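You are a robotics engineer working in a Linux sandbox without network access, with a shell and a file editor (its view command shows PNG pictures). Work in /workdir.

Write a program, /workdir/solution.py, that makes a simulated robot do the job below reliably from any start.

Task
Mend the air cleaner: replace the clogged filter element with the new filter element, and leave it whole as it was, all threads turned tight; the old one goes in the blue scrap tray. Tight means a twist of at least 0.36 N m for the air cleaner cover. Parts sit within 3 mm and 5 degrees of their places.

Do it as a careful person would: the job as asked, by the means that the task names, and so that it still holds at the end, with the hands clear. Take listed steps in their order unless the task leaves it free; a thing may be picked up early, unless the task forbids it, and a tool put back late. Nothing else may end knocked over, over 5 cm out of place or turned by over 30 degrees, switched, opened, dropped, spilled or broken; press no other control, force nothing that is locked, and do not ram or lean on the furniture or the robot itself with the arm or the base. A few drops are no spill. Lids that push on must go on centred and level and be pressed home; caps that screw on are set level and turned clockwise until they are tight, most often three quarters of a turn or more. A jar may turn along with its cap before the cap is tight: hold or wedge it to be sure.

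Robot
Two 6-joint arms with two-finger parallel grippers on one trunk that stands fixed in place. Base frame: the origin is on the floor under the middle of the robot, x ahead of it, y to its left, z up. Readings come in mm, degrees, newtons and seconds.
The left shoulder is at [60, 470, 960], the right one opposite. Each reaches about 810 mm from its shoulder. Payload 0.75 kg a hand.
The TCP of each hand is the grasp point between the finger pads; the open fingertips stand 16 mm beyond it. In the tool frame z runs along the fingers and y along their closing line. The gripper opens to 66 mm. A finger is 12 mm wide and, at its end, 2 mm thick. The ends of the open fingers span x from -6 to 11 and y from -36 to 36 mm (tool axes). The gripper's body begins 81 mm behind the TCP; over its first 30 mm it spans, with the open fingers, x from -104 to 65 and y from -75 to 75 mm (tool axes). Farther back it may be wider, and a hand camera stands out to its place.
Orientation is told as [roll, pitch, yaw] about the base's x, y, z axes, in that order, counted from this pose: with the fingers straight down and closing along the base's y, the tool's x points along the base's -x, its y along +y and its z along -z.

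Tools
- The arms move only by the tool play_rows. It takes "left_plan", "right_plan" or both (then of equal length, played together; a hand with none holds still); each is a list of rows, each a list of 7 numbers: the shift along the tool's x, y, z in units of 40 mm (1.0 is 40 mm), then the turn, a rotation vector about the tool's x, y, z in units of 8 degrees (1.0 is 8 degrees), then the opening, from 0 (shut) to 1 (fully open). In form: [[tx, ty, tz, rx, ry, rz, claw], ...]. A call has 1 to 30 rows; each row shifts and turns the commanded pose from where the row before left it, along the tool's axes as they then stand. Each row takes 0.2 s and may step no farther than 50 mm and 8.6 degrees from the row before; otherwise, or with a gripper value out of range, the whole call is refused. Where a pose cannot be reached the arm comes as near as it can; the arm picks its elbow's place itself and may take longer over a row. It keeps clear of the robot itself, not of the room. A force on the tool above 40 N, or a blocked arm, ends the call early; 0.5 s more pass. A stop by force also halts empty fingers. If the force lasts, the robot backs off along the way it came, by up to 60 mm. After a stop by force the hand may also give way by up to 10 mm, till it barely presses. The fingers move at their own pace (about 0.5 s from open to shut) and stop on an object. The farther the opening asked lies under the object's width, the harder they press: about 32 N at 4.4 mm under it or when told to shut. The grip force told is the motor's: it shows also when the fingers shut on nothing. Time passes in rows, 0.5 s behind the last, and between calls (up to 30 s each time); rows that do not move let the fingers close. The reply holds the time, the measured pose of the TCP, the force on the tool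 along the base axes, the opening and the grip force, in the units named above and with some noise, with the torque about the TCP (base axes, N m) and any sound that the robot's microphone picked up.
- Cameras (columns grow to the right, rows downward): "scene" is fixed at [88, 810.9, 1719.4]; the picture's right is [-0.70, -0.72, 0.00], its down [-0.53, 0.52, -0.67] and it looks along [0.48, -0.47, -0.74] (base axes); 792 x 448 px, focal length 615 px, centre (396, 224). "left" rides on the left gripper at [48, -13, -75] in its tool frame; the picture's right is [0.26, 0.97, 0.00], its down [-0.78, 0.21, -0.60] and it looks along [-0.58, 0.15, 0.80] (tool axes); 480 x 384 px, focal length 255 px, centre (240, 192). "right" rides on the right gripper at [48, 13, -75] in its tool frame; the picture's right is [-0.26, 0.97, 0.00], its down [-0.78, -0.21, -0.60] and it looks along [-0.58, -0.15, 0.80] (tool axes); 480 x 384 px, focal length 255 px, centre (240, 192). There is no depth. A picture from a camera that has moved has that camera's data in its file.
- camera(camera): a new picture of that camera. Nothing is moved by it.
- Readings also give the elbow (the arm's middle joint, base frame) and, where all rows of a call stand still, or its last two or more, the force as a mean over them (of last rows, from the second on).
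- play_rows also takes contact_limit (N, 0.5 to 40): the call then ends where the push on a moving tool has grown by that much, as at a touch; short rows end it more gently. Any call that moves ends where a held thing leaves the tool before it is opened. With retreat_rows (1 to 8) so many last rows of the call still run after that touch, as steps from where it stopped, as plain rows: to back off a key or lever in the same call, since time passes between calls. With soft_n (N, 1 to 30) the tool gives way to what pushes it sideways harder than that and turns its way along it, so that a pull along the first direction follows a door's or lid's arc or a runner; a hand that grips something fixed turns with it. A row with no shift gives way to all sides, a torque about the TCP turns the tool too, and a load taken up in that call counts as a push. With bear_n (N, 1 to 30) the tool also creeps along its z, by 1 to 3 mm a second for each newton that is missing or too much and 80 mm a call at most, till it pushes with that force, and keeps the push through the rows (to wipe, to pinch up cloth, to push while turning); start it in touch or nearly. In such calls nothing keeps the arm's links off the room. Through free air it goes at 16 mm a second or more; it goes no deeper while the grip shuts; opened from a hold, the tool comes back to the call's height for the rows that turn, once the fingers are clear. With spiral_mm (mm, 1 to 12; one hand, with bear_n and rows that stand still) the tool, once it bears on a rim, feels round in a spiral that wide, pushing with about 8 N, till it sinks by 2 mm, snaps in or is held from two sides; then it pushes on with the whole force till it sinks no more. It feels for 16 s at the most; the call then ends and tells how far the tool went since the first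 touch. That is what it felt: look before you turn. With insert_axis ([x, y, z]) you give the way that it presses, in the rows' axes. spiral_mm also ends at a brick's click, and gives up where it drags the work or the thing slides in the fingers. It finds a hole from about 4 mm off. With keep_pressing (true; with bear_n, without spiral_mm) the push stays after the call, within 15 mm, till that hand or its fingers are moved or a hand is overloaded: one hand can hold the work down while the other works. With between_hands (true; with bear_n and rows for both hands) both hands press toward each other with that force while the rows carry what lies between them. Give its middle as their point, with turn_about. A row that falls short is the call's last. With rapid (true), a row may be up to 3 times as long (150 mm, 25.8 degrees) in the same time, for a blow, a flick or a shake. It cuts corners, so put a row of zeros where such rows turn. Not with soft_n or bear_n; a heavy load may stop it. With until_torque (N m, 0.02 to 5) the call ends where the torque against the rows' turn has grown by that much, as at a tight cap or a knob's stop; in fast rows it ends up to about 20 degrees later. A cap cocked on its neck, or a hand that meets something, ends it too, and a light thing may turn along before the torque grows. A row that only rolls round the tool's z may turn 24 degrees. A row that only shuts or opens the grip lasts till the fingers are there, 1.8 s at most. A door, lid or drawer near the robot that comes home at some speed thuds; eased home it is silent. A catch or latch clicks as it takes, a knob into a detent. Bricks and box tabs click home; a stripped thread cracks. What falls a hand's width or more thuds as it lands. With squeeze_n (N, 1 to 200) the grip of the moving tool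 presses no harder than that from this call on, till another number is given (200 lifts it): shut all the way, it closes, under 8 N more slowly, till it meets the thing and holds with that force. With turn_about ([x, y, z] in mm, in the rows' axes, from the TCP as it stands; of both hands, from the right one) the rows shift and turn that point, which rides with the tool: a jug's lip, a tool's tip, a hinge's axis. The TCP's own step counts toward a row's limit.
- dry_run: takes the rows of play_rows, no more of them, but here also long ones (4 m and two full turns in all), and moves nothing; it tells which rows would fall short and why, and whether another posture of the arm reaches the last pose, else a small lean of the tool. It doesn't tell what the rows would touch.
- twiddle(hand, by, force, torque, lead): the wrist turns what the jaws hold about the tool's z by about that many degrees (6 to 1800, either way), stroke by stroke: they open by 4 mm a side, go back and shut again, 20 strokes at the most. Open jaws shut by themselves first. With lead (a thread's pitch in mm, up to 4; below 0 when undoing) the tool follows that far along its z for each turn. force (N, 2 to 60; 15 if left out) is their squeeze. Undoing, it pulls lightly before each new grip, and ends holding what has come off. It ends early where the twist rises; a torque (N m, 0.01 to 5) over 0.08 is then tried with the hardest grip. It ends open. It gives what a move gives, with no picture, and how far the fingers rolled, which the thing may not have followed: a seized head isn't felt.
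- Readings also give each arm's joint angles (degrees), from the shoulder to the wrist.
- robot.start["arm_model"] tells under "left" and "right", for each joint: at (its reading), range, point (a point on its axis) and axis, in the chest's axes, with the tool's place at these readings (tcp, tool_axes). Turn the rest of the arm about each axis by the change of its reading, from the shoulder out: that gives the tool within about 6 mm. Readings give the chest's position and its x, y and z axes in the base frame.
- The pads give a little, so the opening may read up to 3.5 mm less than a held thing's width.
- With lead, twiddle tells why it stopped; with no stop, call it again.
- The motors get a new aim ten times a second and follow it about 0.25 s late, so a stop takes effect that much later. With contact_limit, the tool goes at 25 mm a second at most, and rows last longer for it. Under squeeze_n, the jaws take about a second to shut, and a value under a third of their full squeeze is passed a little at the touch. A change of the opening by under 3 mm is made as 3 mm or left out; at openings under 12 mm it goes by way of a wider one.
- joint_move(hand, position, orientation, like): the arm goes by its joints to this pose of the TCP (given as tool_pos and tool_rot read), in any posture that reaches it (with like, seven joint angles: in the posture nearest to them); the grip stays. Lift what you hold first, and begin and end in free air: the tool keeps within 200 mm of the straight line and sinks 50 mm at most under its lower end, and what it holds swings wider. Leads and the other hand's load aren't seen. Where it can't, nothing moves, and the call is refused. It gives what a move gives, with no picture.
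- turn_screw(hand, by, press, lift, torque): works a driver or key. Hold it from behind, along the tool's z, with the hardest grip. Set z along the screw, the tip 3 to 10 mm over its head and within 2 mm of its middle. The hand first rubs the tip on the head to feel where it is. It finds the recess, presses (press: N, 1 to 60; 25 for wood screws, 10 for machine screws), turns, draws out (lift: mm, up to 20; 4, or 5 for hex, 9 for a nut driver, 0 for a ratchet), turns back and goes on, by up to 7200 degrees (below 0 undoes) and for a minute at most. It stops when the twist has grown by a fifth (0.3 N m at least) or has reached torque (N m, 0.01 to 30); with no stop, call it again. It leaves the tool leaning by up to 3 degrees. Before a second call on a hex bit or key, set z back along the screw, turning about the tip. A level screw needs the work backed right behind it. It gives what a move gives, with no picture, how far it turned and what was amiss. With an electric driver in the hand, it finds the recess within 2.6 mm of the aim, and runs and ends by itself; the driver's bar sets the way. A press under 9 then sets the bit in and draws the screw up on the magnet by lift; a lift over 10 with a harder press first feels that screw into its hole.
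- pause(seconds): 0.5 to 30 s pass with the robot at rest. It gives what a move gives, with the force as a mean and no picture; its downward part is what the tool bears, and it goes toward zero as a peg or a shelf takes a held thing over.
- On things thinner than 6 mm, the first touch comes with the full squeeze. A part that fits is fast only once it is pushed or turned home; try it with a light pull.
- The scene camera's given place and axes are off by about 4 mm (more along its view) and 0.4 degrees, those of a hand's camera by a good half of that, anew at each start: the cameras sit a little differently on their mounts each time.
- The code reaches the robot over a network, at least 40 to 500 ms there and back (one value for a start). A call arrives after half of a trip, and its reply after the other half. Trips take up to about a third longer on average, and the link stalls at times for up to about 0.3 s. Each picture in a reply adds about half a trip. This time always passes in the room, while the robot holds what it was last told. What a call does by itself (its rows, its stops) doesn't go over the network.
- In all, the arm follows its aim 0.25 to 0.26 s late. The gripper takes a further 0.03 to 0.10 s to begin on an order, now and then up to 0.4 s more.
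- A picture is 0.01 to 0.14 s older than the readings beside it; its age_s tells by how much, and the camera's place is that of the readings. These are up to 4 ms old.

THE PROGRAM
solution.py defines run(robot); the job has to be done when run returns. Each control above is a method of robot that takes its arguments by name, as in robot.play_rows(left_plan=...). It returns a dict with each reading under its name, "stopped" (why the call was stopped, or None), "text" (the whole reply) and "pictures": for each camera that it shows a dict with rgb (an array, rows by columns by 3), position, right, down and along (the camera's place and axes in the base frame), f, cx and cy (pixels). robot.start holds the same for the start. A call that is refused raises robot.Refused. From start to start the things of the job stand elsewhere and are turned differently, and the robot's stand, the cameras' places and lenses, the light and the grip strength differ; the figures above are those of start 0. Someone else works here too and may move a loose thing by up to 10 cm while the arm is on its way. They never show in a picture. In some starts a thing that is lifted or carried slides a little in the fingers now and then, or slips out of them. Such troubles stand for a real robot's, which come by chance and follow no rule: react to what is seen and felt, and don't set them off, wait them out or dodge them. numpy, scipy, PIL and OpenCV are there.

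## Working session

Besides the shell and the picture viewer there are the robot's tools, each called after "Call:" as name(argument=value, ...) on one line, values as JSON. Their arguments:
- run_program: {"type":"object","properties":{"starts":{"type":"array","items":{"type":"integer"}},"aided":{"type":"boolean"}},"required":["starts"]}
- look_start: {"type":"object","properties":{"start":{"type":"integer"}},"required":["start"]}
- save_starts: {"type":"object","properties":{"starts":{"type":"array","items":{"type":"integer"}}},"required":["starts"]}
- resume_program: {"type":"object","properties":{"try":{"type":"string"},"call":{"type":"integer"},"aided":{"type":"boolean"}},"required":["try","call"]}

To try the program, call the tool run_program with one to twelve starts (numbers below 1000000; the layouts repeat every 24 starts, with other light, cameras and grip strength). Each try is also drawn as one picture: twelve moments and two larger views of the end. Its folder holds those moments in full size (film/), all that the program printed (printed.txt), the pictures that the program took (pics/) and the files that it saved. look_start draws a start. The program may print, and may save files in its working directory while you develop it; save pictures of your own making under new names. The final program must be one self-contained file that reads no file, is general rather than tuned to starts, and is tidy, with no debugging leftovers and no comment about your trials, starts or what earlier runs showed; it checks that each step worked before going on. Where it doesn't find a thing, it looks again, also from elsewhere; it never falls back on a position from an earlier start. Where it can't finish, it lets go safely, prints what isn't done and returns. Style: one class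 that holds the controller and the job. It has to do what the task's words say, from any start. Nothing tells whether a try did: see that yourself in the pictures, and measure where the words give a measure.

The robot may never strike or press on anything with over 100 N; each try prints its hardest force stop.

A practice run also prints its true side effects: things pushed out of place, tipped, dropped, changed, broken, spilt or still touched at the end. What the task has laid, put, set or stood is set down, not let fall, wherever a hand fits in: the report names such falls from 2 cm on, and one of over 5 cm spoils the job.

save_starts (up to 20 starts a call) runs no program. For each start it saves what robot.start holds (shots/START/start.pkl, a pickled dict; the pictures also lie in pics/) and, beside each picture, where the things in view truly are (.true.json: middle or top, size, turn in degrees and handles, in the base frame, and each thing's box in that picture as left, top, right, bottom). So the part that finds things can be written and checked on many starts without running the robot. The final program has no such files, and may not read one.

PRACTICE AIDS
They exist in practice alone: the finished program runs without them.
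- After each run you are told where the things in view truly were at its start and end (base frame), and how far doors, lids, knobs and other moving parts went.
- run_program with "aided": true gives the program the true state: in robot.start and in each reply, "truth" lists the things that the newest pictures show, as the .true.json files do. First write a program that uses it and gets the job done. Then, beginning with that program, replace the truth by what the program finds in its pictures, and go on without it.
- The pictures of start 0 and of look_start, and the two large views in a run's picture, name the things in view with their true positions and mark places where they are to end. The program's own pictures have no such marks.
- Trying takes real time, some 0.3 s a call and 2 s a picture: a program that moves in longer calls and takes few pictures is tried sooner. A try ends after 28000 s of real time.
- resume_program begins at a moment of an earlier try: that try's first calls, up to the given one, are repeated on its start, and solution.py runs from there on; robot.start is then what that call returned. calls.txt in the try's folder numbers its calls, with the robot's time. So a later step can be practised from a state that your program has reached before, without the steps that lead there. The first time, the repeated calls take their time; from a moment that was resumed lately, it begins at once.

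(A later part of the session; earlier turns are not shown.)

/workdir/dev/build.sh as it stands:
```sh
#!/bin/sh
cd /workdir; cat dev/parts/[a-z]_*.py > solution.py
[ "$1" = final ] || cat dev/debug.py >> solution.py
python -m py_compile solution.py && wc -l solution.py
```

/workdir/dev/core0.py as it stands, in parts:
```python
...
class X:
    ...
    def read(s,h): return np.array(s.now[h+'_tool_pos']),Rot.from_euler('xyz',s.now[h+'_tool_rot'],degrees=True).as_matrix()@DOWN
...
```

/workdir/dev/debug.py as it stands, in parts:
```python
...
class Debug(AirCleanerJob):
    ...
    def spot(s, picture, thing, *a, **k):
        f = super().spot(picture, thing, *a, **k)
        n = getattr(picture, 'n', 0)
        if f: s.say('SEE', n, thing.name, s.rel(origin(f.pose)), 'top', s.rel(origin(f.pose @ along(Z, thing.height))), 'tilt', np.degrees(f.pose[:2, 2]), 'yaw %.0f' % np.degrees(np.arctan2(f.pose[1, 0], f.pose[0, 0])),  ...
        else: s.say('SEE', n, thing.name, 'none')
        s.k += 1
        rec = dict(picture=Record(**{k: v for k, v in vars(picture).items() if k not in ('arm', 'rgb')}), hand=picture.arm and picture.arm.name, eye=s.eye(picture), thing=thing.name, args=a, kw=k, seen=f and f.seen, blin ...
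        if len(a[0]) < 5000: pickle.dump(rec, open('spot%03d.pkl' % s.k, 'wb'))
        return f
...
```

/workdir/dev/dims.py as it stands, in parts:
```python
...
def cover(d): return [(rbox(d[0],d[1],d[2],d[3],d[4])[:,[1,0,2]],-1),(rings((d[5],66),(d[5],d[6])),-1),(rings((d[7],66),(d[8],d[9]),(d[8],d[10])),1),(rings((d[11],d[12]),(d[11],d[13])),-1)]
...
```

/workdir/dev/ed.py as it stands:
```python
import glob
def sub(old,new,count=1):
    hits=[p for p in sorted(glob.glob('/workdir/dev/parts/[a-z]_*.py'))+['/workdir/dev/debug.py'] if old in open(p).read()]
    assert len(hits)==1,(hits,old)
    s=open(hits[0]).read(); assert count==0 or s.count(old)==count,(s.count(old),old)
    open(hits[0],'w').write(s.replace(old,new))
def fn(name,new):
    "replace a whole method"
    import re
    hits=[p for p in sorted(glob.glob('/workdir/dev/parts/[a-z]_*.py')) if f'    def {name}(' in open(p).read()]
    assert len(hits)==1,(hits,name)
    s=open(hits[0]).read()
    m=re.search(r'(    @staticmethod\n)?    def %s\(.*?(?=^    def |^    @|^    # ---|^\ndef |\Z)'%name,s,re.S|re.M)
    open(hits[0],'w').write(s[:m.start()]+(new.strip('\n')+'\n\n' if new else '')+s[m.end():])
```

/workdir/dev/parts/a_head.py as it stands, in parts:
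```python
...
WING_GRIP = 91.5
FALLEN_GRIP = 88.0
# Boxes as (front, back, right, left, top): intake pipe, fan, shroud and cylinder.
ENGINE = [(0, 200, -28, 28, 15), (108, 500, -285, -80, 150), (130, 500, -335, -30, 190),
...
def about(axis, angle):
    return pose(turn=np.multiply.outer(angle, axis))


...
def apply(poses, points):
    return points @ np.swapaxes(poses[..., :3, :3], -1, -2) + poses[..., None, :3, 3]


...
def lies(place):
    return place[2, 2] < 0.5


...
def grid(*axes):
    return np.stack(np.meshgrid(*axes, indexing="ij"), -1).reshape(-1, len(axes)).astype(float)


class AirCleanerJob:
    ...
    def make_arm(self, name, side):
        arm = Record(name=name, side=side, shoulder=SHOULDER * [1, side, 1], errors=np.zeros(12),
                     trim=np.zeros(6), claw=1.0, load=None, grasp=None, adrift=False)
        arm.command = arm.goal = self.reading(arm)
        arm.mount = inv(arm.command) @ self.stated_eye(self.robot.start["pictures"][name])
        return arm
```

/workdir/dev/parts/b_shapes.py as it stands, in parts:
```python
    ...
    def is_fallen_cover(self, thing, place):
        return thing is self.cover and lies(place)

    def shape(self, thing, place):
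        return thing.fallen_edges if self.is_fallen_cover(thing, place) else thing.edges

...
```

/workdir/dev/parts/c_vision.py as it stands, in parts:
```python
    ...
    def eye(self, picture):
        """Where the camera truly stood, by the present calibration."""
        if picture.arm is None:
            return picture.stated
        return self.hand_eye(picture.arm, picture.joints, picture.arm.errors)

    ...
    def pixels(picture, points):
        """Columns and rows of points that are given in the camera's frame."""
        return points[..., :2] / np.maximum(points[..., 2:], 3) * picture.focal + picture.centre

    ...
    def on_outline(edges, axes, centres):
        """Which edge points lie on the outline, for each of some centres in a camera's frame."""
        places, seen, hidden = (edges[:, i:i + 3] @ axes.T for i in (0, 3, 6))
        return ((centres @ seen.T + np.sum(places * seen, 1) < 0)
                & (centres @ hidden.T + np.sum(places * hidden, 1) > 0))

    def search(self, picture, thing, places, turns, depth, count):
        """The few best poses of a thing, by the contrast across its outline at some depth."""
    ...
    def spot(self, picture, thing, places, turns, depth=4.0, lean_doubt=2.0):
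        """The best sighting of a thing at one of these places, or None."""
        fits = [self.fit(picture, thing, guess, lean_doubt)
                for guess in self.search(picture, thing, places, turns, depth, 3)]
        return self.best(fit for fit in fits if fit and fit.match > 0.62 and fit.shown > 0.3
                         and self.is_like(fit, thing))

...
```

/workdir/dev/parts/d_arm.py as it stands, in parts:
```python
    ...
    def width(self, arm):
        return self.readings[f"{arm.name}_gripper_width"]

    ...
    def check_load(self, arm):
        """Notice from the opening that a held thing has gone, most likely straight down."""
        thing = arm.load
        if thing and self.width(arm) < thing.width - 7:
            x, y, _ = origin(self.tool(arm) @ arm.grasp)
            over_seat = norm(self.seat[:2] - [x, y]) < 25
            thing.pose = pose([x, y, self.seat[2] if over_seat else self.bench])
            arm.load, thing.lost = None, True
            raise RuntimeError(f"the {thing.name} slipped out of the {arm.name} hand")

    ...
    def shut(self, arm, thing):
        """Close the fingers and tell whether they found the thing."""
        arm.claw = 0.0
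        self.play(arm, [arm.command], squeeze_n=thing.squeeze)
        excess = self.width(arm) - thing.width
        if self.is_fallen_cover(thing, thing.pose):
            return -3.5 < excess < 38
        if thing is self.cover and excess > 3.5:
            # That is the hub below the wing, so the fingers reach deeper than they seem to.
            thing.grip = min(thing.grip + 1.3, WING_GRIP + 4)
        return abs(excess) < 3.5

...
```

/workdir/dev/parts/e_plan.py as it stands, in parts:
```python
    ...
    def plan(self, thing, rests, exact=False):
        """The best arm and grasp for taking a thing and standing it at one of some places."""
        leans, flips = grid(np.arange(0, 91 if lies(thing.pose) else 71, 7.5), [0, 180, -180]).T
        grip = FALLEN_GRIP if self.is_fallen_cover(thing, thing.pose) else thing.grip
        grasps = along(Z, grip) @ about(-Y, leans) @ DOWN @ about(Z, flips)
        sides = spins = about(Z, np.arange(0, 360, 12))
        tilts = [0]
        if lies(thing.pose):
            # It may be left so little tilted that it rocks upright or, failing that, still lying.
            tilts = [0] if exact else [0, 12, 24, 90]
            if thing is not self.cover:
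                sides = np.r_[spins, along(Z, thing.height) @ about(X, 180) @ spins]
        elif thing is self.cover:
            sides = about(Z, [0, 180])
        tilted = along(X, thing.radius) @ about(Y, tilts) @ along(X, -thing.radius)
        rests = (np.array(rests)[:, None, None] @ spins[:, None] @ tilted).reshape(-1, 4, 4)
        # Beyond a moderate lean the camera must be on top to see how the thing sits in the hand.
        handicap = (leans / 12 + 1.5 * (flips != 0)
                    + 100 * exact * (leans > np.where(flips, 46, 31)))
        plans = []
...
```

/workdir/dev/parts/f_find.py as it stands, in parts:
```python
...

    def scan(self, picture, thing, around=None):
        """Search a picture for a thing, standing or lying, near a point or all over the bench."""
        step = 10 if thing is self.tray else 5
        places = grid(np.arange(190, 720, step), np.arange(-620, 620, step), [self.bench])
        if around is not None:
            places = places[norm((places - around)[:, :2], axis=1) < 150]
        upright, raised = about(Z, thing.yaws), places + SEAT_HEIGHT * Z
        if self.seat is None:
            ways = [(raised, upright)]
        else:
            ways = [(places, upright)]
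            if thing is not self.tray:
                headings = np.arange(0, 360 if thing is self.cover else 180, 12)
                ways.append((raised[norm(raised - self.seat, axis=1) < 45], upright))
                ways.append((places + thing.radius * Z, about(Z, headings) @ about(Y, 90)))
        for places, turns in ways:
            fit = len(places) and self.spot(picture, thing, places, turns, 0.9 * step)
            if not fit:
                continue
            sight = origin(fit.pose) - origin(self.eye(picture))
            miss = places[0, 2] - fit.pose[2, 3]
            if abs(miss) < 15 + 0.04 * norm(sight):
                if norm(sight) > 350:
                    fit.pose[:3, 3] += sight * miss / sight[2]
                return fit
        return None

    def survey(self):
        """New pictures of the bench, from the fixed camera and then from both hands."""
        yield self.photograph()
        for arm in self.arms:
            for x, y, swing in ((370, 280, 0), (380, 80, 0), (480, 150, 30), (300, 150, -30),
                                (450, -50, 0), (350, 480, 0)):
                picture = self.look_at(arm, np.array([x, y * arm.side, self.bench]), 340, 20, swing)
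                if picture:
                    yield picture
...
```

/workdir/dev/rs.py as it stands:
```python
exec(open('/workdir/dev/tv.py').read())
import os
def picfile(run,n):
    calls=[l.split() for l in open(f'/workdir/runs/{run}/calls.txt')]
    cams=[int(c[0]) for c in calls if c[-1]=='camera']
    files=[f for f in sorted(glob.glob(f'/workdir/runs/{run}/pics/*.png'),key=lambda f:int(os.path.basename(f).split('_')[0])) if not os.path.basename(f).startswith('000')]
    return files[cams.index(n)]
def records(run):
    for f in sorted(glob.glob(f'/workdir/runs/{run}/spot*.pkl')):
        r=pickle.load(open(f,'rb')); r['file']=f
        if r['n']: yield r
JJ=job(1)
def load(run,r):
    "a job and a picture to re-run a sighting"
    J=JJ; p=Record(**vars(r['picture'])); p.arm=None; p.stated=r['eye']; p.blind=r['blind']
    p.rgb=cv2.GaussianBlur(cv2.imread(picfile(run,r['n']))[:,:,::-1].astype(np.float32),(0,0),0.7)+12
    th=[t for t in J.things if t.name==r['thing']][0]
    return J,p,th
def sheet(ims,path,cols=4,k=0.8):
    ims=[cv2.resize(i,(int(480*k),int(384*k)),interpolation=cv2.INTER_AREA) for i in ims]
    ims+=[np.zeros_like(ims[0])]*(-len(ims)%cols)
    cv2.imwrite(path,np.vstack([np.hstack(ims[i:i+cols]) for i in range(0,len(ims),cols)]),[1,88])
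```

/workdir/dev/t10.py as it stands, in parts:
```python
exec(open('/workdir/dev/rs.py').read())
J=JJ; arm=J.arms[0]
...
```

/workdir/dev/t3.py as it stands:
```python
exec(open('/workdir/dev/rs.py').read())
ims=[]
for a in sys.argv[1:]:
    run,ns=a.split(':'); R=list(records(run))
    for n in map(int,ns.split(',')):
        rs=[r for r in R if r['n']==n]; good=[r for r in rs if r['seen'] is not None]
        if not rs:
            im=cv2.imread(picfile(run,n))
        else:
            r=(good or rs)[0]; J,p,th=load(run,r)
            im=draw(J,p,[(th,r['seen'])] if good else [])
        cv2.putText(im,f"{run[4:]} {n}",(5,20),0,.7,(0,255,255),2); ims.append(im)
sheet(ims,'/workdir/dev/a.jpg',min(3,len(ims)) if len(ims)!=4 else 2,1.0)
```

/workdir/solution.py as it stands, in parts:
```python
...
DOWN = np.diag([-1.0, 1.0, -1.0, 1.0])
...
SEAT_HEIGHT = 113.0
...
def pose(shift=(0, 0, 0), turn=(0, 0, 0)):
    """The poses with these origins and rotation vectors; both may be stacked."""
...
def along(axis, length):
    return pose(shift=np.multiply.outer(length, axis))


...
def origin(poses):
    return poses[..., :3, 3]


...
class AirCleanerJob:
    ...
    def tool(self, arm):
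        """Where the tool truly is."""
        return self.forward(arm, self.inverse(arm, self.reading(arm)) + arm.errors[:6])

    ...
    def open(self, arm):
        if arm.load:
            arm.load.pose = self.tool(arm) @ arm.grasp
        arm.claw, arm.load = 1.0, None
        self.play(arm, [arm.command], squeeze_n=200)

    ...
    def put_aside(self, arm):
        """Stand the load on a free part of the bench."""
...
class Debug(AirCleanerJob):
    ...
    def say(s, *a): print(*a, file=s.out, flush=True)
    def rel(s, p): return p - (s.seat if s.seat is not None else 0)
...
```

View /workdir/runs/024_start110/film.png

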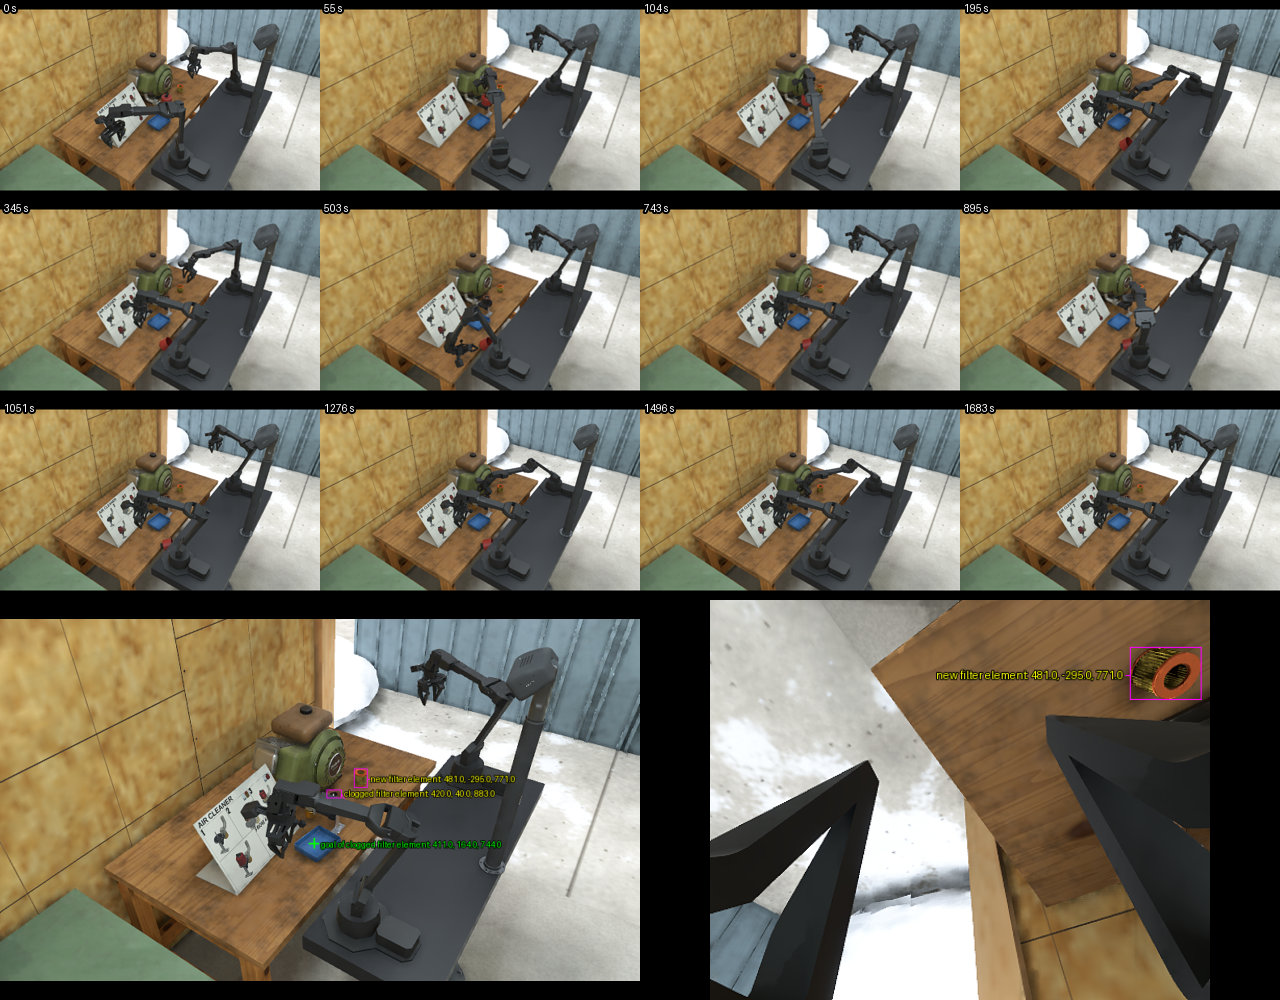

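```bash
cd /workdir/runs; for r in 01[2-9]_* 024_*; do [ -f $r/out.txt ] || continue; grep -q slipped $r/printed.txt 2>/dev/null || continue; echo "== $r: $(grep slipped $r/printed.txt | sed 's/Setback: the //; s/ slipped out of the/,/' | tr '\n' ' ') $(tail -1 $r/printed.txt | cut -c1-8)"; grep -B1 "^STEP" $r/out.txt | grep -E " w [0-4]\.[0-9] " | sed -E 's/err \[[^]]*\] trim \[[^]]*\]//; s/F \[[^]]*\] Tz [-0-9.]*//; s/ +/ /g' | cut -c1-150; done
```

```text
== 012_start19: cover, right hand.  Not done
== 012_start22: cover, right hand.  Not done
== 016_start22: cover, right hand.  Done: th
 102 r lift/take_cover_off t173 [ 1.6 1.1 146.2] j7 -92 w 0.0 19.4 stopped in row 1 (right hand): the held thing left the tool; the commanded pose is 
== 017_start31: clogged element, left hand.  Done: th
== 017_start37: cover, left hand. cover, left hand.  Done: th
 107 l lift/take_cover_off t166 [ 0.3 -0.1 146.4] j7 -90 w 0.0 26.2 stopped in row 2 (left hand): the held thing left the tool; the commanded pose is 
 128 l lift/take_cover_off t192 [ -0.6 -3.8 115. ] j7 47 w 0.0 25.9 stopped in row 3 (left hand): the held thing left the tool; the commanded pose is 
== 018_start45: cover, left hand.  Done: th
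 431 l lift/take_cover_off t770 [ -1.8 1.4 144.6] j7 -92 w 0.0 25.8 stopped in row 1 (left hand): the held thing left the tool; the commanded pose is 
== 018_start47: cover, left hand.  Done: th
 260 l lift/pick/put_cover_on t367 [ -3.5 438.4 -2.3] j7 1 w 0.0 25.4 stopped in row 1 (left hand): the held thing left the tool; the commanded pose i
== 018_start53: new element, right hand.  Done: th
== 019_start56: cover, left hand.  Not done
 274 l travel/carry/put_cover_on t379 [ 5.4 387. 84.6] j7 -17 w 0.0 25.3 stopped in row 4 (left hand): the held thing left the tool; the commanded pos
== 019_start60: cover, left hand.  Done: th
 258 l lift/pick/put_cover_on t330 [-56.5 282.9 13.8] j7 5 w 0.0 22.1 stopped in row 2 (left hand): the held thing left the tool; the commanded pose i
== 019_start61: new element, right hand.  Done: th
== 019_start62: new element, right hand.  Done: th
== 019_start69: clogged element, left hand.  Done: th
== 024_start110: cover, left hand.  Not done
 108 l travel/carry/put_aside/take_cover_of t175 [ 36.3 318.2 83.7] j7 -10 w 0.0 26.6 heard: thud stopped in row 17 (left hand): the held thing left t
```

```bash
cd /workdir/dev; python t3.py 024_start110:186,191,200,204,214,224 2>&1 | tail -3; grep -nE "^ +[0-9]+ [lr] " ../runs/024_start110/out.txt | awk '$2>395' | grep -E "thud|stopped|short" | cut -c1-260 | head
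```

```text
749:  415 l travel/look_at/survey/glimpses t1336 [-131.5  141.9  173.4] err [-2.8  2.7 -6.7  0.7  0.5  0. ] trim [0. 0. 0.] j7 -57 F [-3.4, 6.5, -3.1] Tz -0.06 w 65.8 0.1 heard: thud, thud
```

View /workdir/dev/a.jpg

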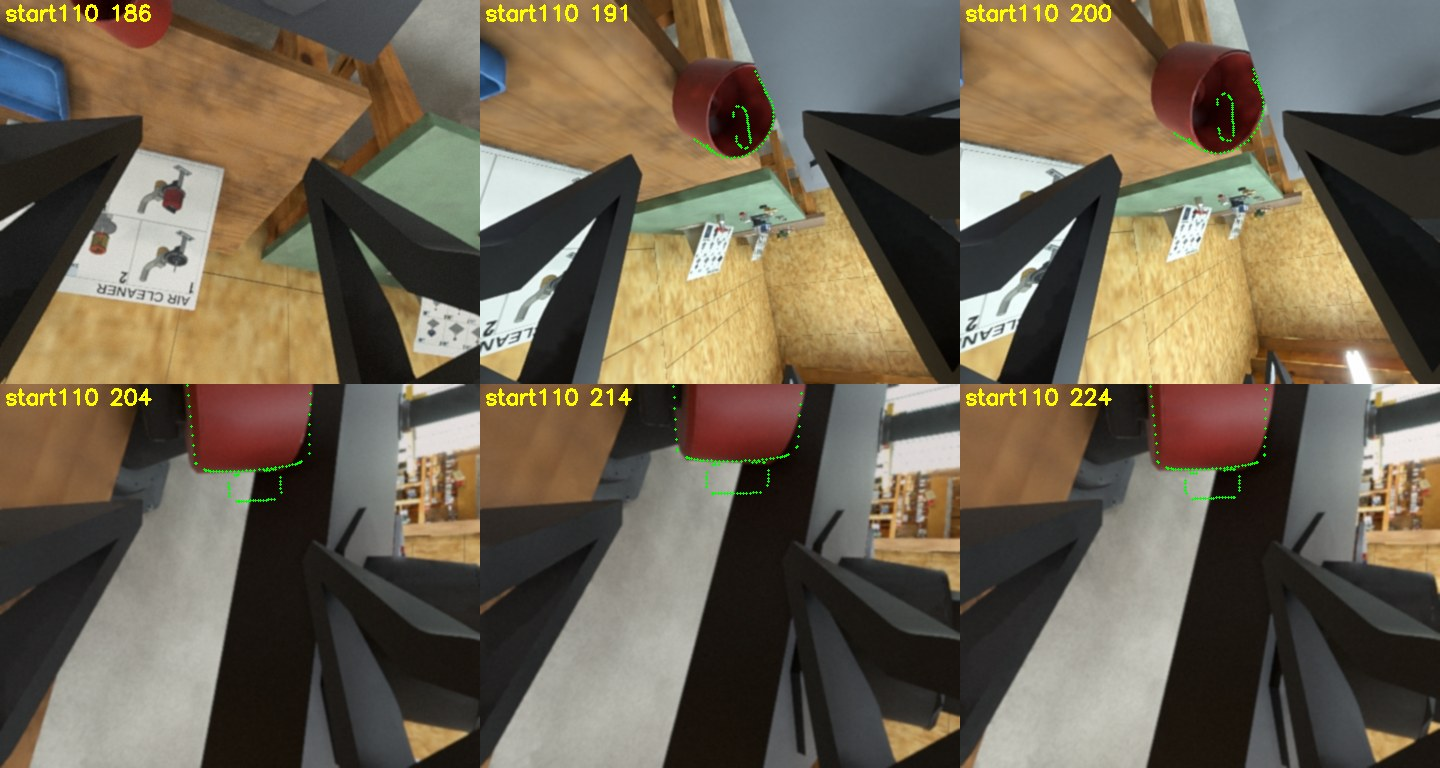

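```bash
cd /workdir/runs; sed -n '105,110p' 024_start110/calls.txt | cut -c1-300; grep -E "^CAL" 024_start110/out.txt | awk '{print}' | sed -n '6p;12p' | cut -c1-200; grep -E "^SEE [0-9]+ (scrap tray|new element) \[" 024_start110/out.txt | head -4 | cut -c1-150; grep -E "^CAL" 019_start56/out.txt | sed -n '6p;12p' | cut -c1-200;  grep -E "^ +2(6[4-9]|7[0-4]) l " 019_start56/out.txt | sed -E 's/F \[[^]]*\] Tz [-0-9.]*//; s/ +/ /g' | cut -c1-170; for r in 018_start47 019_start60 018_start53 019_start61 019_start62 017_start31 019_start69; do echo $r; n=$(grep -n "^STEP" $r/out.txt | head -1 | cut -d: -f1); head -$n $r/out.txt | grep -E "^SEE.*\[" | tail -1 | cut -c1-100;  head -$n $r/out.txt | grep -E "^ +[0-9]+ [lr] " | tail -1 | cut -c1-80; tail -n +$n $r/out.txt | grep -E "^SEE [0-9]+ (cover|new|clogged).*\[" | head -1 | cut -c1-110; done
```

```text
105 167.0 s play_rows
106 168.0 s play_rows
107 169.0 s play_rows
108 174.9 s play_rows
109 176.1 s play_rows
110 177.1 s play_rows
CAL [405.9  45.6 853.8] right [-0.   0.2  0.5  2.5  1.2 -1.1  2.1  1.   1.  -0.  -0.  -0.1]
CAL [421.6  34.9 854. ] left [-2.5 -0.2 -0.1  4.  -3.2 -0.8  4.   0.1  0.4  0.1  0.2  0.1]
SEE 0 scrap tray [ -19.   118.9 -127.2] top [-19.  117.9 -97.3] tilt [ 0.  -1.9] yaw 83 m 0.75 s 0.75 sd [ 1.8  2.7 24.8  1.6  2.1  1.2]
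SEE 0 new element [  38.5 -325.1 -115.5] top [  38.2 -325.5  -53.5] tilt [-0.3 -0.3] yaw -0 m 0.79 s 0.79 sd [ 2.8  1.8 26.3  1.4 11.9  9.3]
SEE 31 new element [  57.  -334.6 -115.5] top [  56.6 -334.3  -53.5] tilt [-0.4  0.3] yaw -0 m 0.99 s 0.99 sd [ 0.3  0.3  0.8  1.3 11.6  9.4]
CAL [359.7  45.5 848.6] right [-0.  -0.1  0.5  1.9  0.8 -3.3 -0.  -2.1 -2.   0.2  0.  -0. ] rms 0.44 max 0.9
CAL [371.8  37.6 853.3] left [-1.7 -0.2 -0.   2.8 -2.1 -2.4 -1.2 -0.8  1.8  0.3  0.   0. ] rms 0.44 max 1.1
 264 l slide/approach/pick/put_cover_on t368 [-21.2 422. -15.1] err [ 0.3 -0.1 1.2 0.1 -0.2 -0. ] trim [-1.5 3.2 -1.4] j7 -2 w 66.0 0.1
 265 l slide/approach/pick/put_cover_on t369 [-21.5 422. -23.6] err [ 0. -0.1 1. 0.1 -0.2 -0.1] trim [-1.7 3.3 -1.4] j7 -2 w 66.0 0.1
 266 l shut/pick/put_cover_on t370 [-22. 421.2 -24.7] err [-0.5 -0.8 -0.1 -0.2 0.1 -0.1] trim [-1.7 3.3 -1.4] j7 -2 w 11.2 33.3
 267 l lift/pick/put_cover_on t371 [-26. 421.6 -24.5] err [-4.6 -0.5 -7. -0.2 1.2 -0.1] trim [-1.4 3.9 -1.4] j7 -2 w 11.2 32.7
 268 l lift/pick/put_cover_on t372 [-24. 422.7 -13.3] err [-2.5 0.7 -3. 0.2 0.8 0.1] trim [1.8 4.2 3.5] j7 -2 w 11.2 32.9
 269 l lift/pick/put_cover_on t373 [-22. 422.8 -5. ] err [-0.5 0.8 -1.8 0.2 0.3 -0. ] trim [3.6 3.7 5.6] j7 -2 w 11.2 33.0
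 270 l lift/pick/put_cover_on t374 [-21.4 422.3 2.8] err [ 0.1 0.2 -1.2 0.1 0.4 -0. ] trim [3.9 3.2 5.6] j7 -2 w 11.2 33.3
 271 l lift/pick/put_cover_on t375 [-21.4 422.1 9.6] err [ 0.1 0. -1.5 0. -0.2 -0. ] trim [3.8 3. 5.6] j7 -2 w 11.2 32.7
 272 l lift/pick/put_cover_on t376 [-22. 422.1 16.1] err [-0.5 0. -2.1 -0. -0.1 -0. ] trim [3.7 3. 5.6] j7 -2 w 11.2 32.7
 273 l lift/pick/put_cover_on t377 [-20.7 422.3 24.9] err [ 0.7 0.3 -0.5 -0.1 -0.2 0.1] trim [4.1 3. 7.1] j7 -2 w 11.2 33.0
 274 l travel/carry/put_cover_on t379 [ 5.4 387. 84.6] err [-0. -0. -0. -0. -0. 0.] trim [0. 0. 0.] j7 -17 w 0.0 25.3 stopped in row 4 (left hand): the held thing left th
018_start47
SEE 248 cover [  -4.4  438.  -117.6] top [ -3.9 438.2 -51.6] tilt [0.4 0.2] yaw 1 m 0.95 s 0.95 n 86
  260 l lift/pick/put_cover_on t367 [ -3.5 438.4  -2.3] err [-0. -0. -0.  0.  0.
SEE 268 cover [ -11.3  439.9 -117.8] top [-11.3 439.8 -51.8] tilt [ 0.  -0.1] yaw 176 m 0.93 s 0.83 n 79 y 0.0
019_start60
SEE 246 cover [ -57.  283. -115.] top [-56.9 283.1 -49. ] tilt [0.1 0. ] yaw -36 m 0.95 s 0.95 n 86 
  258 l lift/pick/put_cover_on t330 [-56.5 282.9  13.8] err [-0. -0. -0. -0. -0.
SEE 267 cover [ -37.   276.8 -115.9] top [-37.3 276.8 -49.9] tilt [-0.2  0. ] yaw 143 m 0.96 s 0.84 n 78 y 0.0
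018_start53
SEE 212 new element [ -53.4 -242.  -114.7] top [ -53.6 -242.   -52.7] tilt [-0.2 -0.1] yaw 0 m 0.98 
  227 r travel/carry/fit_new_element t316 [ -51.9 -239.1  -15.6] err [-0. -0. -0
SEE 235 new element [ -50.4 -243.5 -114.9] top [ -50.6 -243.5  -52.9] tilt [-0.2 -0. ] yaw -0 m 0.97 s 0.97 n 
019_start61
SEE 194 new element [  19.2 -308.1 -114.1] top [  19.9 -308.4  -52.1] tilt [ 0.7 -0.3] yaw 0 m 0.97 
  206 r lift/pick/fit_new_element t311 [  19.8 -308.7  -32.4] err [-0. -0. -0. -
SEE 215 new element [  32.  -323.6 -113.8] top [  31.9 -324.1  -51.8] tilt [-0.1 -0.5] yaw 0 m 0.96 s 0.96 n 1
019_start62
SEE 208 new element [  55.1 -336.  -114.8] top [  55.7 -335.6  -52.8] tilt [0.6 0.4] yaw 0 m 0.99 s 
  223 r travel/carry/fit_new_element t299 [  35.1 -216.6  121.4] err [-0. -0. -0
SEE 232 new element [  55.7 -237.9 -115.3] top [  55.2 -237.7  -53.3] tilt [-0.5  0.2] yaw -0 m 0.97 s 0.97 n 
017_start31
SEE 131 clogged element [-0.2  0.7 -2.6] top [-0.4  0.4 59.4] tilt [-0.3 -0.4] yaw -0 m 0.88 s 0.88 
  144 l lift/pick/scrap_old_element t219 [  0.2   0.6 116. ] err [-0. -0. -0. -0
SEE 154 clogged element [ 0.3  0.2 -2.5] top [-0.   0.3 59.5] tilt [-0.3  0.1] yaw -0 m 0.97 s 0.97 n 114 y 0.
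019_start69
SEE 165 clogged element [ 0.9 -0.1 -2.7] top [ 0.8  0.2 59.3] tilt [-0.1  0.3] yaw 0 m 0.99 s 0.99 n
  177 l lift/pick/scrap_old_element t244 [ 1.5  0.1 89.9] err [-0. -0. -0.  0.  
SEE 187 clogged element [-0.7 -1.  -2.9] top [-1.  -0.5 59.1] tilt [-0.3  0.4] yaw 0 m 0.99 s 0.99 n 117 y 0.2
```

```bash
cd /workdir; ls runs/024_start110 | grep -v spot | head; grep -E "^PLAN" runs/024_start110/out.txt | head -3 | cut -c1-120; cat > dev/drop_dbg.py <<'E'


# ---- resume helper: one carry of the cover (practice only)
class Resume(Debug):
    def run(s):
        s.seat = np.array([421.6, 34.9, 854.]); s.bench = s.seat[2] - SEAT_HEIGHT
        s.arms[1].errors = np.array([0, 0.2, 0.5, 2.5, 1.2, -1.1, 2.1, 1, 1, 0, 0, -0.1])
        s.arms[0].errors = np.array([-2.5, -0.2, -0.1, 4, -3.2, -0.8, 4, 0.1, 0.4, 0.1, 0.2, 0.1])
        for a in s.arms: a.goal = s.tool(a)
        a = s.near = s.arms[0]; a.command = pose([-2, 0, 24]) @ a.command; a.claw = 0
        s.new.pose = pose(s.seat + [57, -334.6, -113]); s.old.pose = pose(s.seat - 2 * Z); s.tray.pose = pose([411, 164, 741], [0, 0, 83])
        a.load, a.grasp = s.cover, inv(along(Z, s.cover.grip) @ DOWN)
        try:
            s.variant(a)
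        except RuntimeError as e:
            print(e, s.rel(origin(s.tool(a))), s.readings['text'].split('\n')[-1][:200])
        for k in range(4):
            r = s.robot.camera(camera='scene')
            print(r['clock'], [(t.get('name'), t.get('middle'), t.get('turn')) for t in r.get('truth', []) if 'cover' in str(t.get('name'))])
            s.robot.pause(seconds=0.5)
    def variant(s, a):
        s.put_aside(a)


def run(robot):
    class R:
        Refused = robot.Refused
        def __getattr__(s, k): return getattr(robot, k)
    import pickle
    r = R(); st = dict(robot.start)
    st['pictures'] = {c: robot.camera(camera=c)['pictures'][c] for c in ('scene', 'left', 'right')}
    r.start = st
    job = Resume(r); job.n = 3
    try:
        job.run()
    except Exception:
        job.say(traceback.format_exc()); print(traceback.format_exc()[-600:])
E
dev/build.sh; cat dev/drop_dbg.py >> solution.py
```

```text
calls.txt
film
film.png
out.txt
pics
printed.txt
solution.py
PLAN cover left cost 21.2 lean 45 from [-189.8  285.8  -67.2] to [ -89.6 -135.6 -104.5]
PLAN cover left cost 21.9 lean 45 from [-189.8  285.8  -67.2] to [ -22.  -154.9 -113. ]
PLAN cover left cost 19.5 lean 45 from [-189.8  285.8  -67.2] to [ -90.  -194.9 -113. ]
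1370 solution.py
```

Call:
resume_program(try="024_start110", call=107, aided=true)

```text
start 110: the program ran to its end; ended at 176 s after 5 calls; force stops 0; side effects: none; picture: runs/025_start110/film.png
truly, at the start (base frame, mm): new filter element middle [481.0, -295.0, 771.0], turned -92.0 degrees; air cleaner cover middle [420.0, 40.0, 900.0], turned -90.0 degrees; intake scrap top [411.0, 164.0, 744.0], turned -97.0 degrees
truly, at the end (base frame, mm): new filter element middle [481.0, -295.0, 771.0], turned -92.0 degrees; air cleaner cover middle [422.0, 300.0, 784.0], turned -10.0 degrees; intake scrap top [411.0, 164.0, 744.0], turned -97.0 degrees; air cleaner leaflet middle [615.0, 327.0, 873.0], turned -86.0 degrees; blue scrap tray middle [411.0, 164.0, 755.0], turned -97.0 degrees
the cover slipped out of the left hand [  9.4 305.4  39.3] stopped in row 18 (left hand): the held thing left the tool; the commanded pose is now the measured one
Traceback (most recent call last):
  File "solution.py", line 1405, in run
    job.run()
    ~~~~~~~^^
  File "solution.py", line 1389, in run
    print(r['clock'], [(t.get('name'), t.get('middle'), t.get('turn')) for t in r.get('truth', []) if 'cover' in str(t.get('name'))])
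          ~^^^^^^^^^
KeyError: 'clock'
```

```bash
cd /workdir; python - <<'E'
import json,glob
f=sorted(glob.glob('shots/*/pics/*scene*.true.json'))[:1] or sorted(glob.glob('shots/*/*scene*.true.json'))[:1]
print(open(f[0]).read()[:700])
s=open('dev/drop_dbg.py').read()
s=s.replace("""print(r['clock'], [(t.get('name'), t.get('middle'), t.get('turn')) for t in r.get('truth', []) if 'cover' in str(t.get('name'))])""","""print([{k: v for k, v in t.items() if k not in ('box', 'name', 'handles')} for t in r.get('truth', []) if 'cover' in str(t.get('name'))])""")
open('dev/drop_dbg.py','w').write(s)
E
dev/build.sh; cat dev/drop_dbg.py >> solution.py
```

```text
{"time_s": 0.0, "things": [{"name": "new filter element", "centre": [518.0, -96.0, 771.0], "size": [58.0, 58.0, 62.0], "yaw": -20.0, "tilt": 0, "foot_top_z": [740.0, 802.0], "box": [544, 181, 576, 220]}, {"name": "air cleaner cover", "centre": [470.0, 140.0, 900.0], "size": [82.0, 82.0, 88.0], "yaw": -90.0, "tilt": 0, "foot_top_z": [856.0, 944.0], "box": [492, 205, 542, 261]}, {"name": "intake scrap", "top": [443.0, 313.0, 744.0], "size": [144.0, 114.0], "yaw": -117.0}, {"name": "blue scrap tray", "centre": [443.0, 313.0, 755.0], "size": [150.0, 120.0, 30.0], "yaw": -117.0, "tilt": 0, "foot_top_z": [740.0, 770.0], "box": [411, 299, 510, 380]}]}
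1370 solution.py
```

Call:
resume_program(try="024_start110", call=107, aided=true)

```text
start 110: the program ran to its end; ended at 180 s after 12 calls; force stops 0; side effects: none; picture: runs/026_start110/film.png
truly, at the start (base frame, mm): new filter element middle [481.0, -295.0, 771.0], turned -92.0 degrees; air cleaner cover middle [420.0, 40.0, 900.0], turned -90.0 degrees; intake scrap top [411.0, 164.0, 744.0], turned -97.0 degrees
truly, at the end (base frame, mm): new filter element middle [481.0, -295.0, 771.0], turned -92.0 degrees; air cleaner cover middle [393.0, 299.0, 784.0], turned -9.0 degrees; intake scrap top [411.0, 164.0, 744.0], turned -97.0 degrees; air cleaner leaflet middle [615.0, 327.0, 873.0], turned -86.0 degrees; blue scrap tray middle [411.0, 164.0, 755.0], turned -97.0 degrees
the cover slipped out of the left hand [  9.8 304.8  39.1] stopped in row 18 (left hand): the held thing left the tool; the commanded pose is now the measured one
[{'centre': [393.0, 299.0, 784.0], 'size': [82.0, 82.0, 88.0], 'yaw': -9.0, 'tilt': 0, 'foot_top_z': [740.0, 828.0]}]
[{'centre': [393.0, 299.0, 784.0], 'size': [82.0, 82.0, 88.0], 'yaw': -9.0, 'tilt': 0, 'foot_top_z': [740.0, 828.0]}]
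[{'centre': [393.0, 299.0, 784.0], 'size': [82.0, 82.0, 88.0], 'yaw': -9.0, 'tilt': 0, 'foot_top_z': [740.0, 828.0]}]
[{'centre': [393.0, 299.0, 784.0], 'size': [82.0, 82.0, 88.0], 'yaw': -9.0, 'tilt': 0, 'foot_top_z': [740.0, 828.0]}]
```

```bash
cd /workdir/dev; cat > e2.py <<'E'
from ed import *
sub("""FALLEN_GRIP = 88.0
""","""# A fallen cover is gripped by the end of its wing or by the wall at its mouth. It lies on its
# side, or it leans on its wing: then with this tilt, and its mouth this high over the bench.
FALLEN_GRIPS = np.array([[0.0, 0.0, 88.0], [0.0, 40.0, 4.0]])
PROPPED_TILT, PROPPED_HEIGHT = 141.0, 73.0
""")
sub("trim=np.zeros(6), claw=1.0, load=None, grasp=None, adrift=False)",
    "trim=np.zeros(6), claw=1.0, load=None, grasp=None, least=0.0, adrift=False)")
sub("if thing and self.width(arm) < thing.width - 7:","if thing and self.width(arm) < arm.least:")
sub("""        excess = self.width(arm) - thing.width
        if self.is_fallen_cover(thing, thing.pose):
            return -3.5 < excess < 38
""","""        if self.is_fallen_cover(thing, thing.pose):
            arm.least = 0.8
            return arm.least < self.width(arm) < 50
        arm.least, excess = thing.width - 7, self.width(arm) - thing.width
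""")
sub("""        leans, flips = grid(np.arange(0, 91 if lies(thing.pose) else 71, 7.5), [0, 180, -180]).T
        grip = FALLEN_GRIP if self.is_fallen_cover(thing, thing.pose) else thing.grip
        grasps = along(Z, grip) @ about(-Y, leans) @ DOWN @ about(Z, flips)
""","""        fallen = self.is_fallen_cover(thing, thing.pose)
        leans = np.r_[0:91 if lies(thing.pose) else 71:7.5, np.r_[135:226:15] if fallen else []]
        leans, flips = grid(leans, [0, 180, -180]).T
        grips = FALLEN_GRIPS[1 * (leans > 90)] if fallen else thing.grip * Z
        grasps = pose(grips) @ about(-Y, leans) @ DOWN @ about(Z, flips)
""")
sub("""            if thing is not self.cover:
                sides = np.r_""","""            if not fallen:
                sides = np.r_""")
fn("scan",'''
    def scan(self, picture, thing, around=None):
        """Search a picture for a thing, standing or lying, near a point or all over the bench."""
        step = 10 if thing is self.tray else 5
        places = grid(np.arange(190, 720, step), np.arange(-620, 620, step), [self.bench])
        if around is not None:
            places = places[norm((places - around)[:, :2], axis=1) < 150]
        upright, raised = about(Z, thing.yaws), places + SEAT_HEIGHT * Z
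        if self.seat is None:
            return self.scan_level(picture, thing, raised, upright, step)
        ways = [(places, upright)]
        if thing is not self.tray:
            headings = about(Z, np.arange(0, 360 if thing is self.cover else 180, 12))
            ways.append((raised[norm(raised - self.seat, axis=1) < 45], upright))
            ways.append((places + thing.radius * Z, headings @ about(Y, 90)))
            if thing is self.cover:
                ways.append((places + PROPPED_HEIGHT * Z, headings @ about(Y, PROPPED_TILT)))
        best = None
        for places, turns in ways:
            best = self.best([best, self.scan_level(picture, thing, places, turns, step)])
            if best and (thing is not self.cover or best.match > 0.9):
                break
        return best

    def scan_level(self, picture, thing, places, turns, step):
        """A sighting at one of some places on one level, if its size fits that level."""
        fit = len(places) and self.spot(picture, thing, places, turns, 0.9 * step)
        if not fit:
            return None
        sight = origin(fit.pose) - origin(self.eye(picture))
        miss = places[0, 2] - fit.pose[2, 3]
        if norm(sight) > 350:
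            fit.pose[:3, 3] += sight * miss / sight[2]
        return fit if abs(miss) < 15 + 0.04 * norm(sight) else None
''')
E
PYTHONPATH=. python e2.py; ./build.sh; cat tv.py | head -40; cat > t11.py <<'E'
exec(open('/workdir/dev/rs.py').read())
import time,re
ims=[]
for a in sys.argv[1:]:
    run,ns=a.split(':'); R=list(records(run))
    cal=[l for l in open(f'/workdir/runs/{run}/out.txt') if l.startswith('CAL')][-1]
    seat=np.array(re.search(r'\[([^]]*)\]',cal).group(1).split(),float)
    for n in map(int,ns.split(',')):
        r=[r for r in R if r['n']==n and r['thing']=='cover'][0]
        J,p,th=load(run,r); J.seat=seat; J.bench=seat[2]-113
        t=time.time(); f=J.scan(p,th)
        print(run,n,'%.0fs'%(time.time()-t),f and (origin(f.pose)-seat,f.pose[:3,2],'m %.2f s %.2f'%(f.match,f.shown)))
        im=cv2.imread(picfile(run,n))
        if f:
            e=J.shape(th,f.pose); e=e[J.on_outline(e,f.seen[:3,:3],origin(f.seen)[None])[0]]
            for u in J.pixels(p,apply(f.seen,e[:,:3])): cv2.circle(im,tuple(int(v) for v in u.round()),1,(0,255,0),-1)
        cv2.putText(im,f"{run[4:]} {n}",(5,20),0,.7,(0,255,255),2); ims.append(im)
sheet(ims,'/workdir/dev/a.jpg',4,0.7)
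E
python t11.py 022_start2:148,342,362,375,776,853 024_start110:186,191,200,204,210,224
```

```text
1383 solution.py
import sys,pickle,json,time,glob,numpy as np,cv2
src=''.join(open(f).read() for f in sorted(glob.glob('/workdir/dev/parts/[a-z]_*.py')))
exec(compile(src,'all','exec'))
np.set_printoptions(precision=1,suppress=True,linewidth=200)
def job(n):
    return AirCleanerJob(Record(start=pickle.load(open(f'/workdir/shots/{n}/start.pkl','rb'))))
def truth(n):
    T={}
    for c in('scene','left','right'):
        for t in json.load(open(f'/workdir/shots/{n}/pics/000_{c}.true.json'))['things']: T[t['name']]=t
    return {k:np.r_[T[v]['centre'][:2],z] for k,v,z in(('cover','air cleaner cover',853),('new','new filter element',740),('tray','blue scrap tray',740))}
def draw(J,pic,items,size=None):
    im=np.clip(pic.rgb-12,0,255).astype(np.uint8)[:,:,::-1].copy()
    for th,seen in items:
        e=th.edges[J.on_outline(th.edges,seen[:3,:3],origin(seen)[None])[0]]
        P=apply(seen,e[:,:3]); a,b=e[:,3:6]@seen[:3,:3].T,e[:,6:9]@seen[:3,:3].T
        o=unit(np.cross(P,np.cross(a,b))); o*=np.sign(np.sum(o*(a+b),1))[:,None]; u=J.pixels(pic,P+e[:,9:10]*o)
        for p,bl in zip(u,J.sample(pic.blind,u)): cv2.circle(im,tuple(np.clip(p.round(),-999,999).astype(int)),1 if not bl else 0,(0,255,0) if not bl else (255,0,255),-1)
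    return im
022_start2 148 16s (array([ -45.9, -189. ,  -41.1]), array([ 0. , -0.6, -0.8]), 'm 0.94 s 0.94')Traceback (most recent call last):
  File "/workdir/dev/t11.py", line 9, in <module>
    r=[r for r in R if r['n']==n and r['thing']=='cover'][0]
      ~~~~~~~~~~~~~~~~~~~~~~~~~~~~~~~~~~~~~~~~~~~~~~~~~~~^^^
IndexError: list index out of range
```

View /workdir/dev/a.jpg

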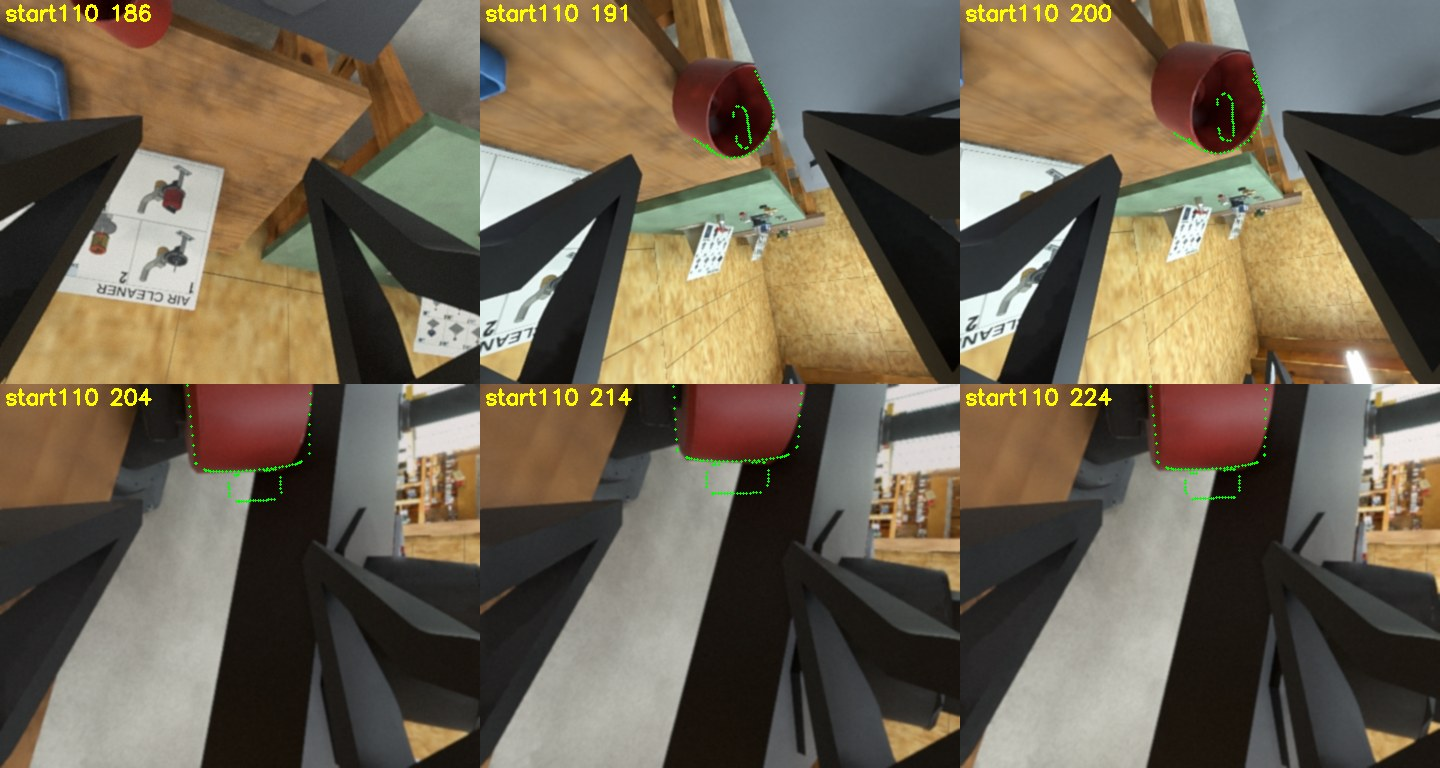

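```bash
cd /workdir/dev; sed -i "s/        r=\[r for r in R if r\['n'\]==n and r\['thing'\]=='cover'\]\[0\]/        r=next((r for r in R if r['n']==n and r['thing']=='cover'),None)\n        if r is None: continue/" t11.py; python t11.py 022_start2:148,362,375,479,776,853 024_start110:186,191,200,204,210,224
```

```text
022_start2 148 14s (array([ -45.9, -189. ,  -41.1]), array([ 0. , -0.6, -0.8]), 'm 0.94 s 0.94')
022_start2 362 15s (array([ -37.4, -187.8,  -40. ]), array([-0.1, -0.6, -0.8]), 'm 0.98 s 0.98')
022_start2 479 15s (array([ -45.8, -189.7,  -40.8]), array([ 0. , -0.6, -0.8]), 'm 0.90 s 0.90')
022_start2 776 15s (array([ -81. , -241.6,  -72. ]), array([ 0.8,  0.6, -0. ]), 'm 0.64 s 0.56')
022_start2 853 15s (array([ -45.7, -189.1,  -40.3]), array([ 0. , -0.6, -0.8]), 'm 0.97 s 0.97')
024_start110 191 14s (array([-189.5,  286.2,  -67.6]), array([-0.,  1., -0.]), 'm 0.69 s 0.69')
024_start110 200 14s None
024_start110 204 14s None
024_start110 210 14s None
024_start110 224 14s (array([-202.5,  307.6,  -40.5]), array([ 0.6,  0.3, -0.7]), 'm 0.82 s 0.44')
```

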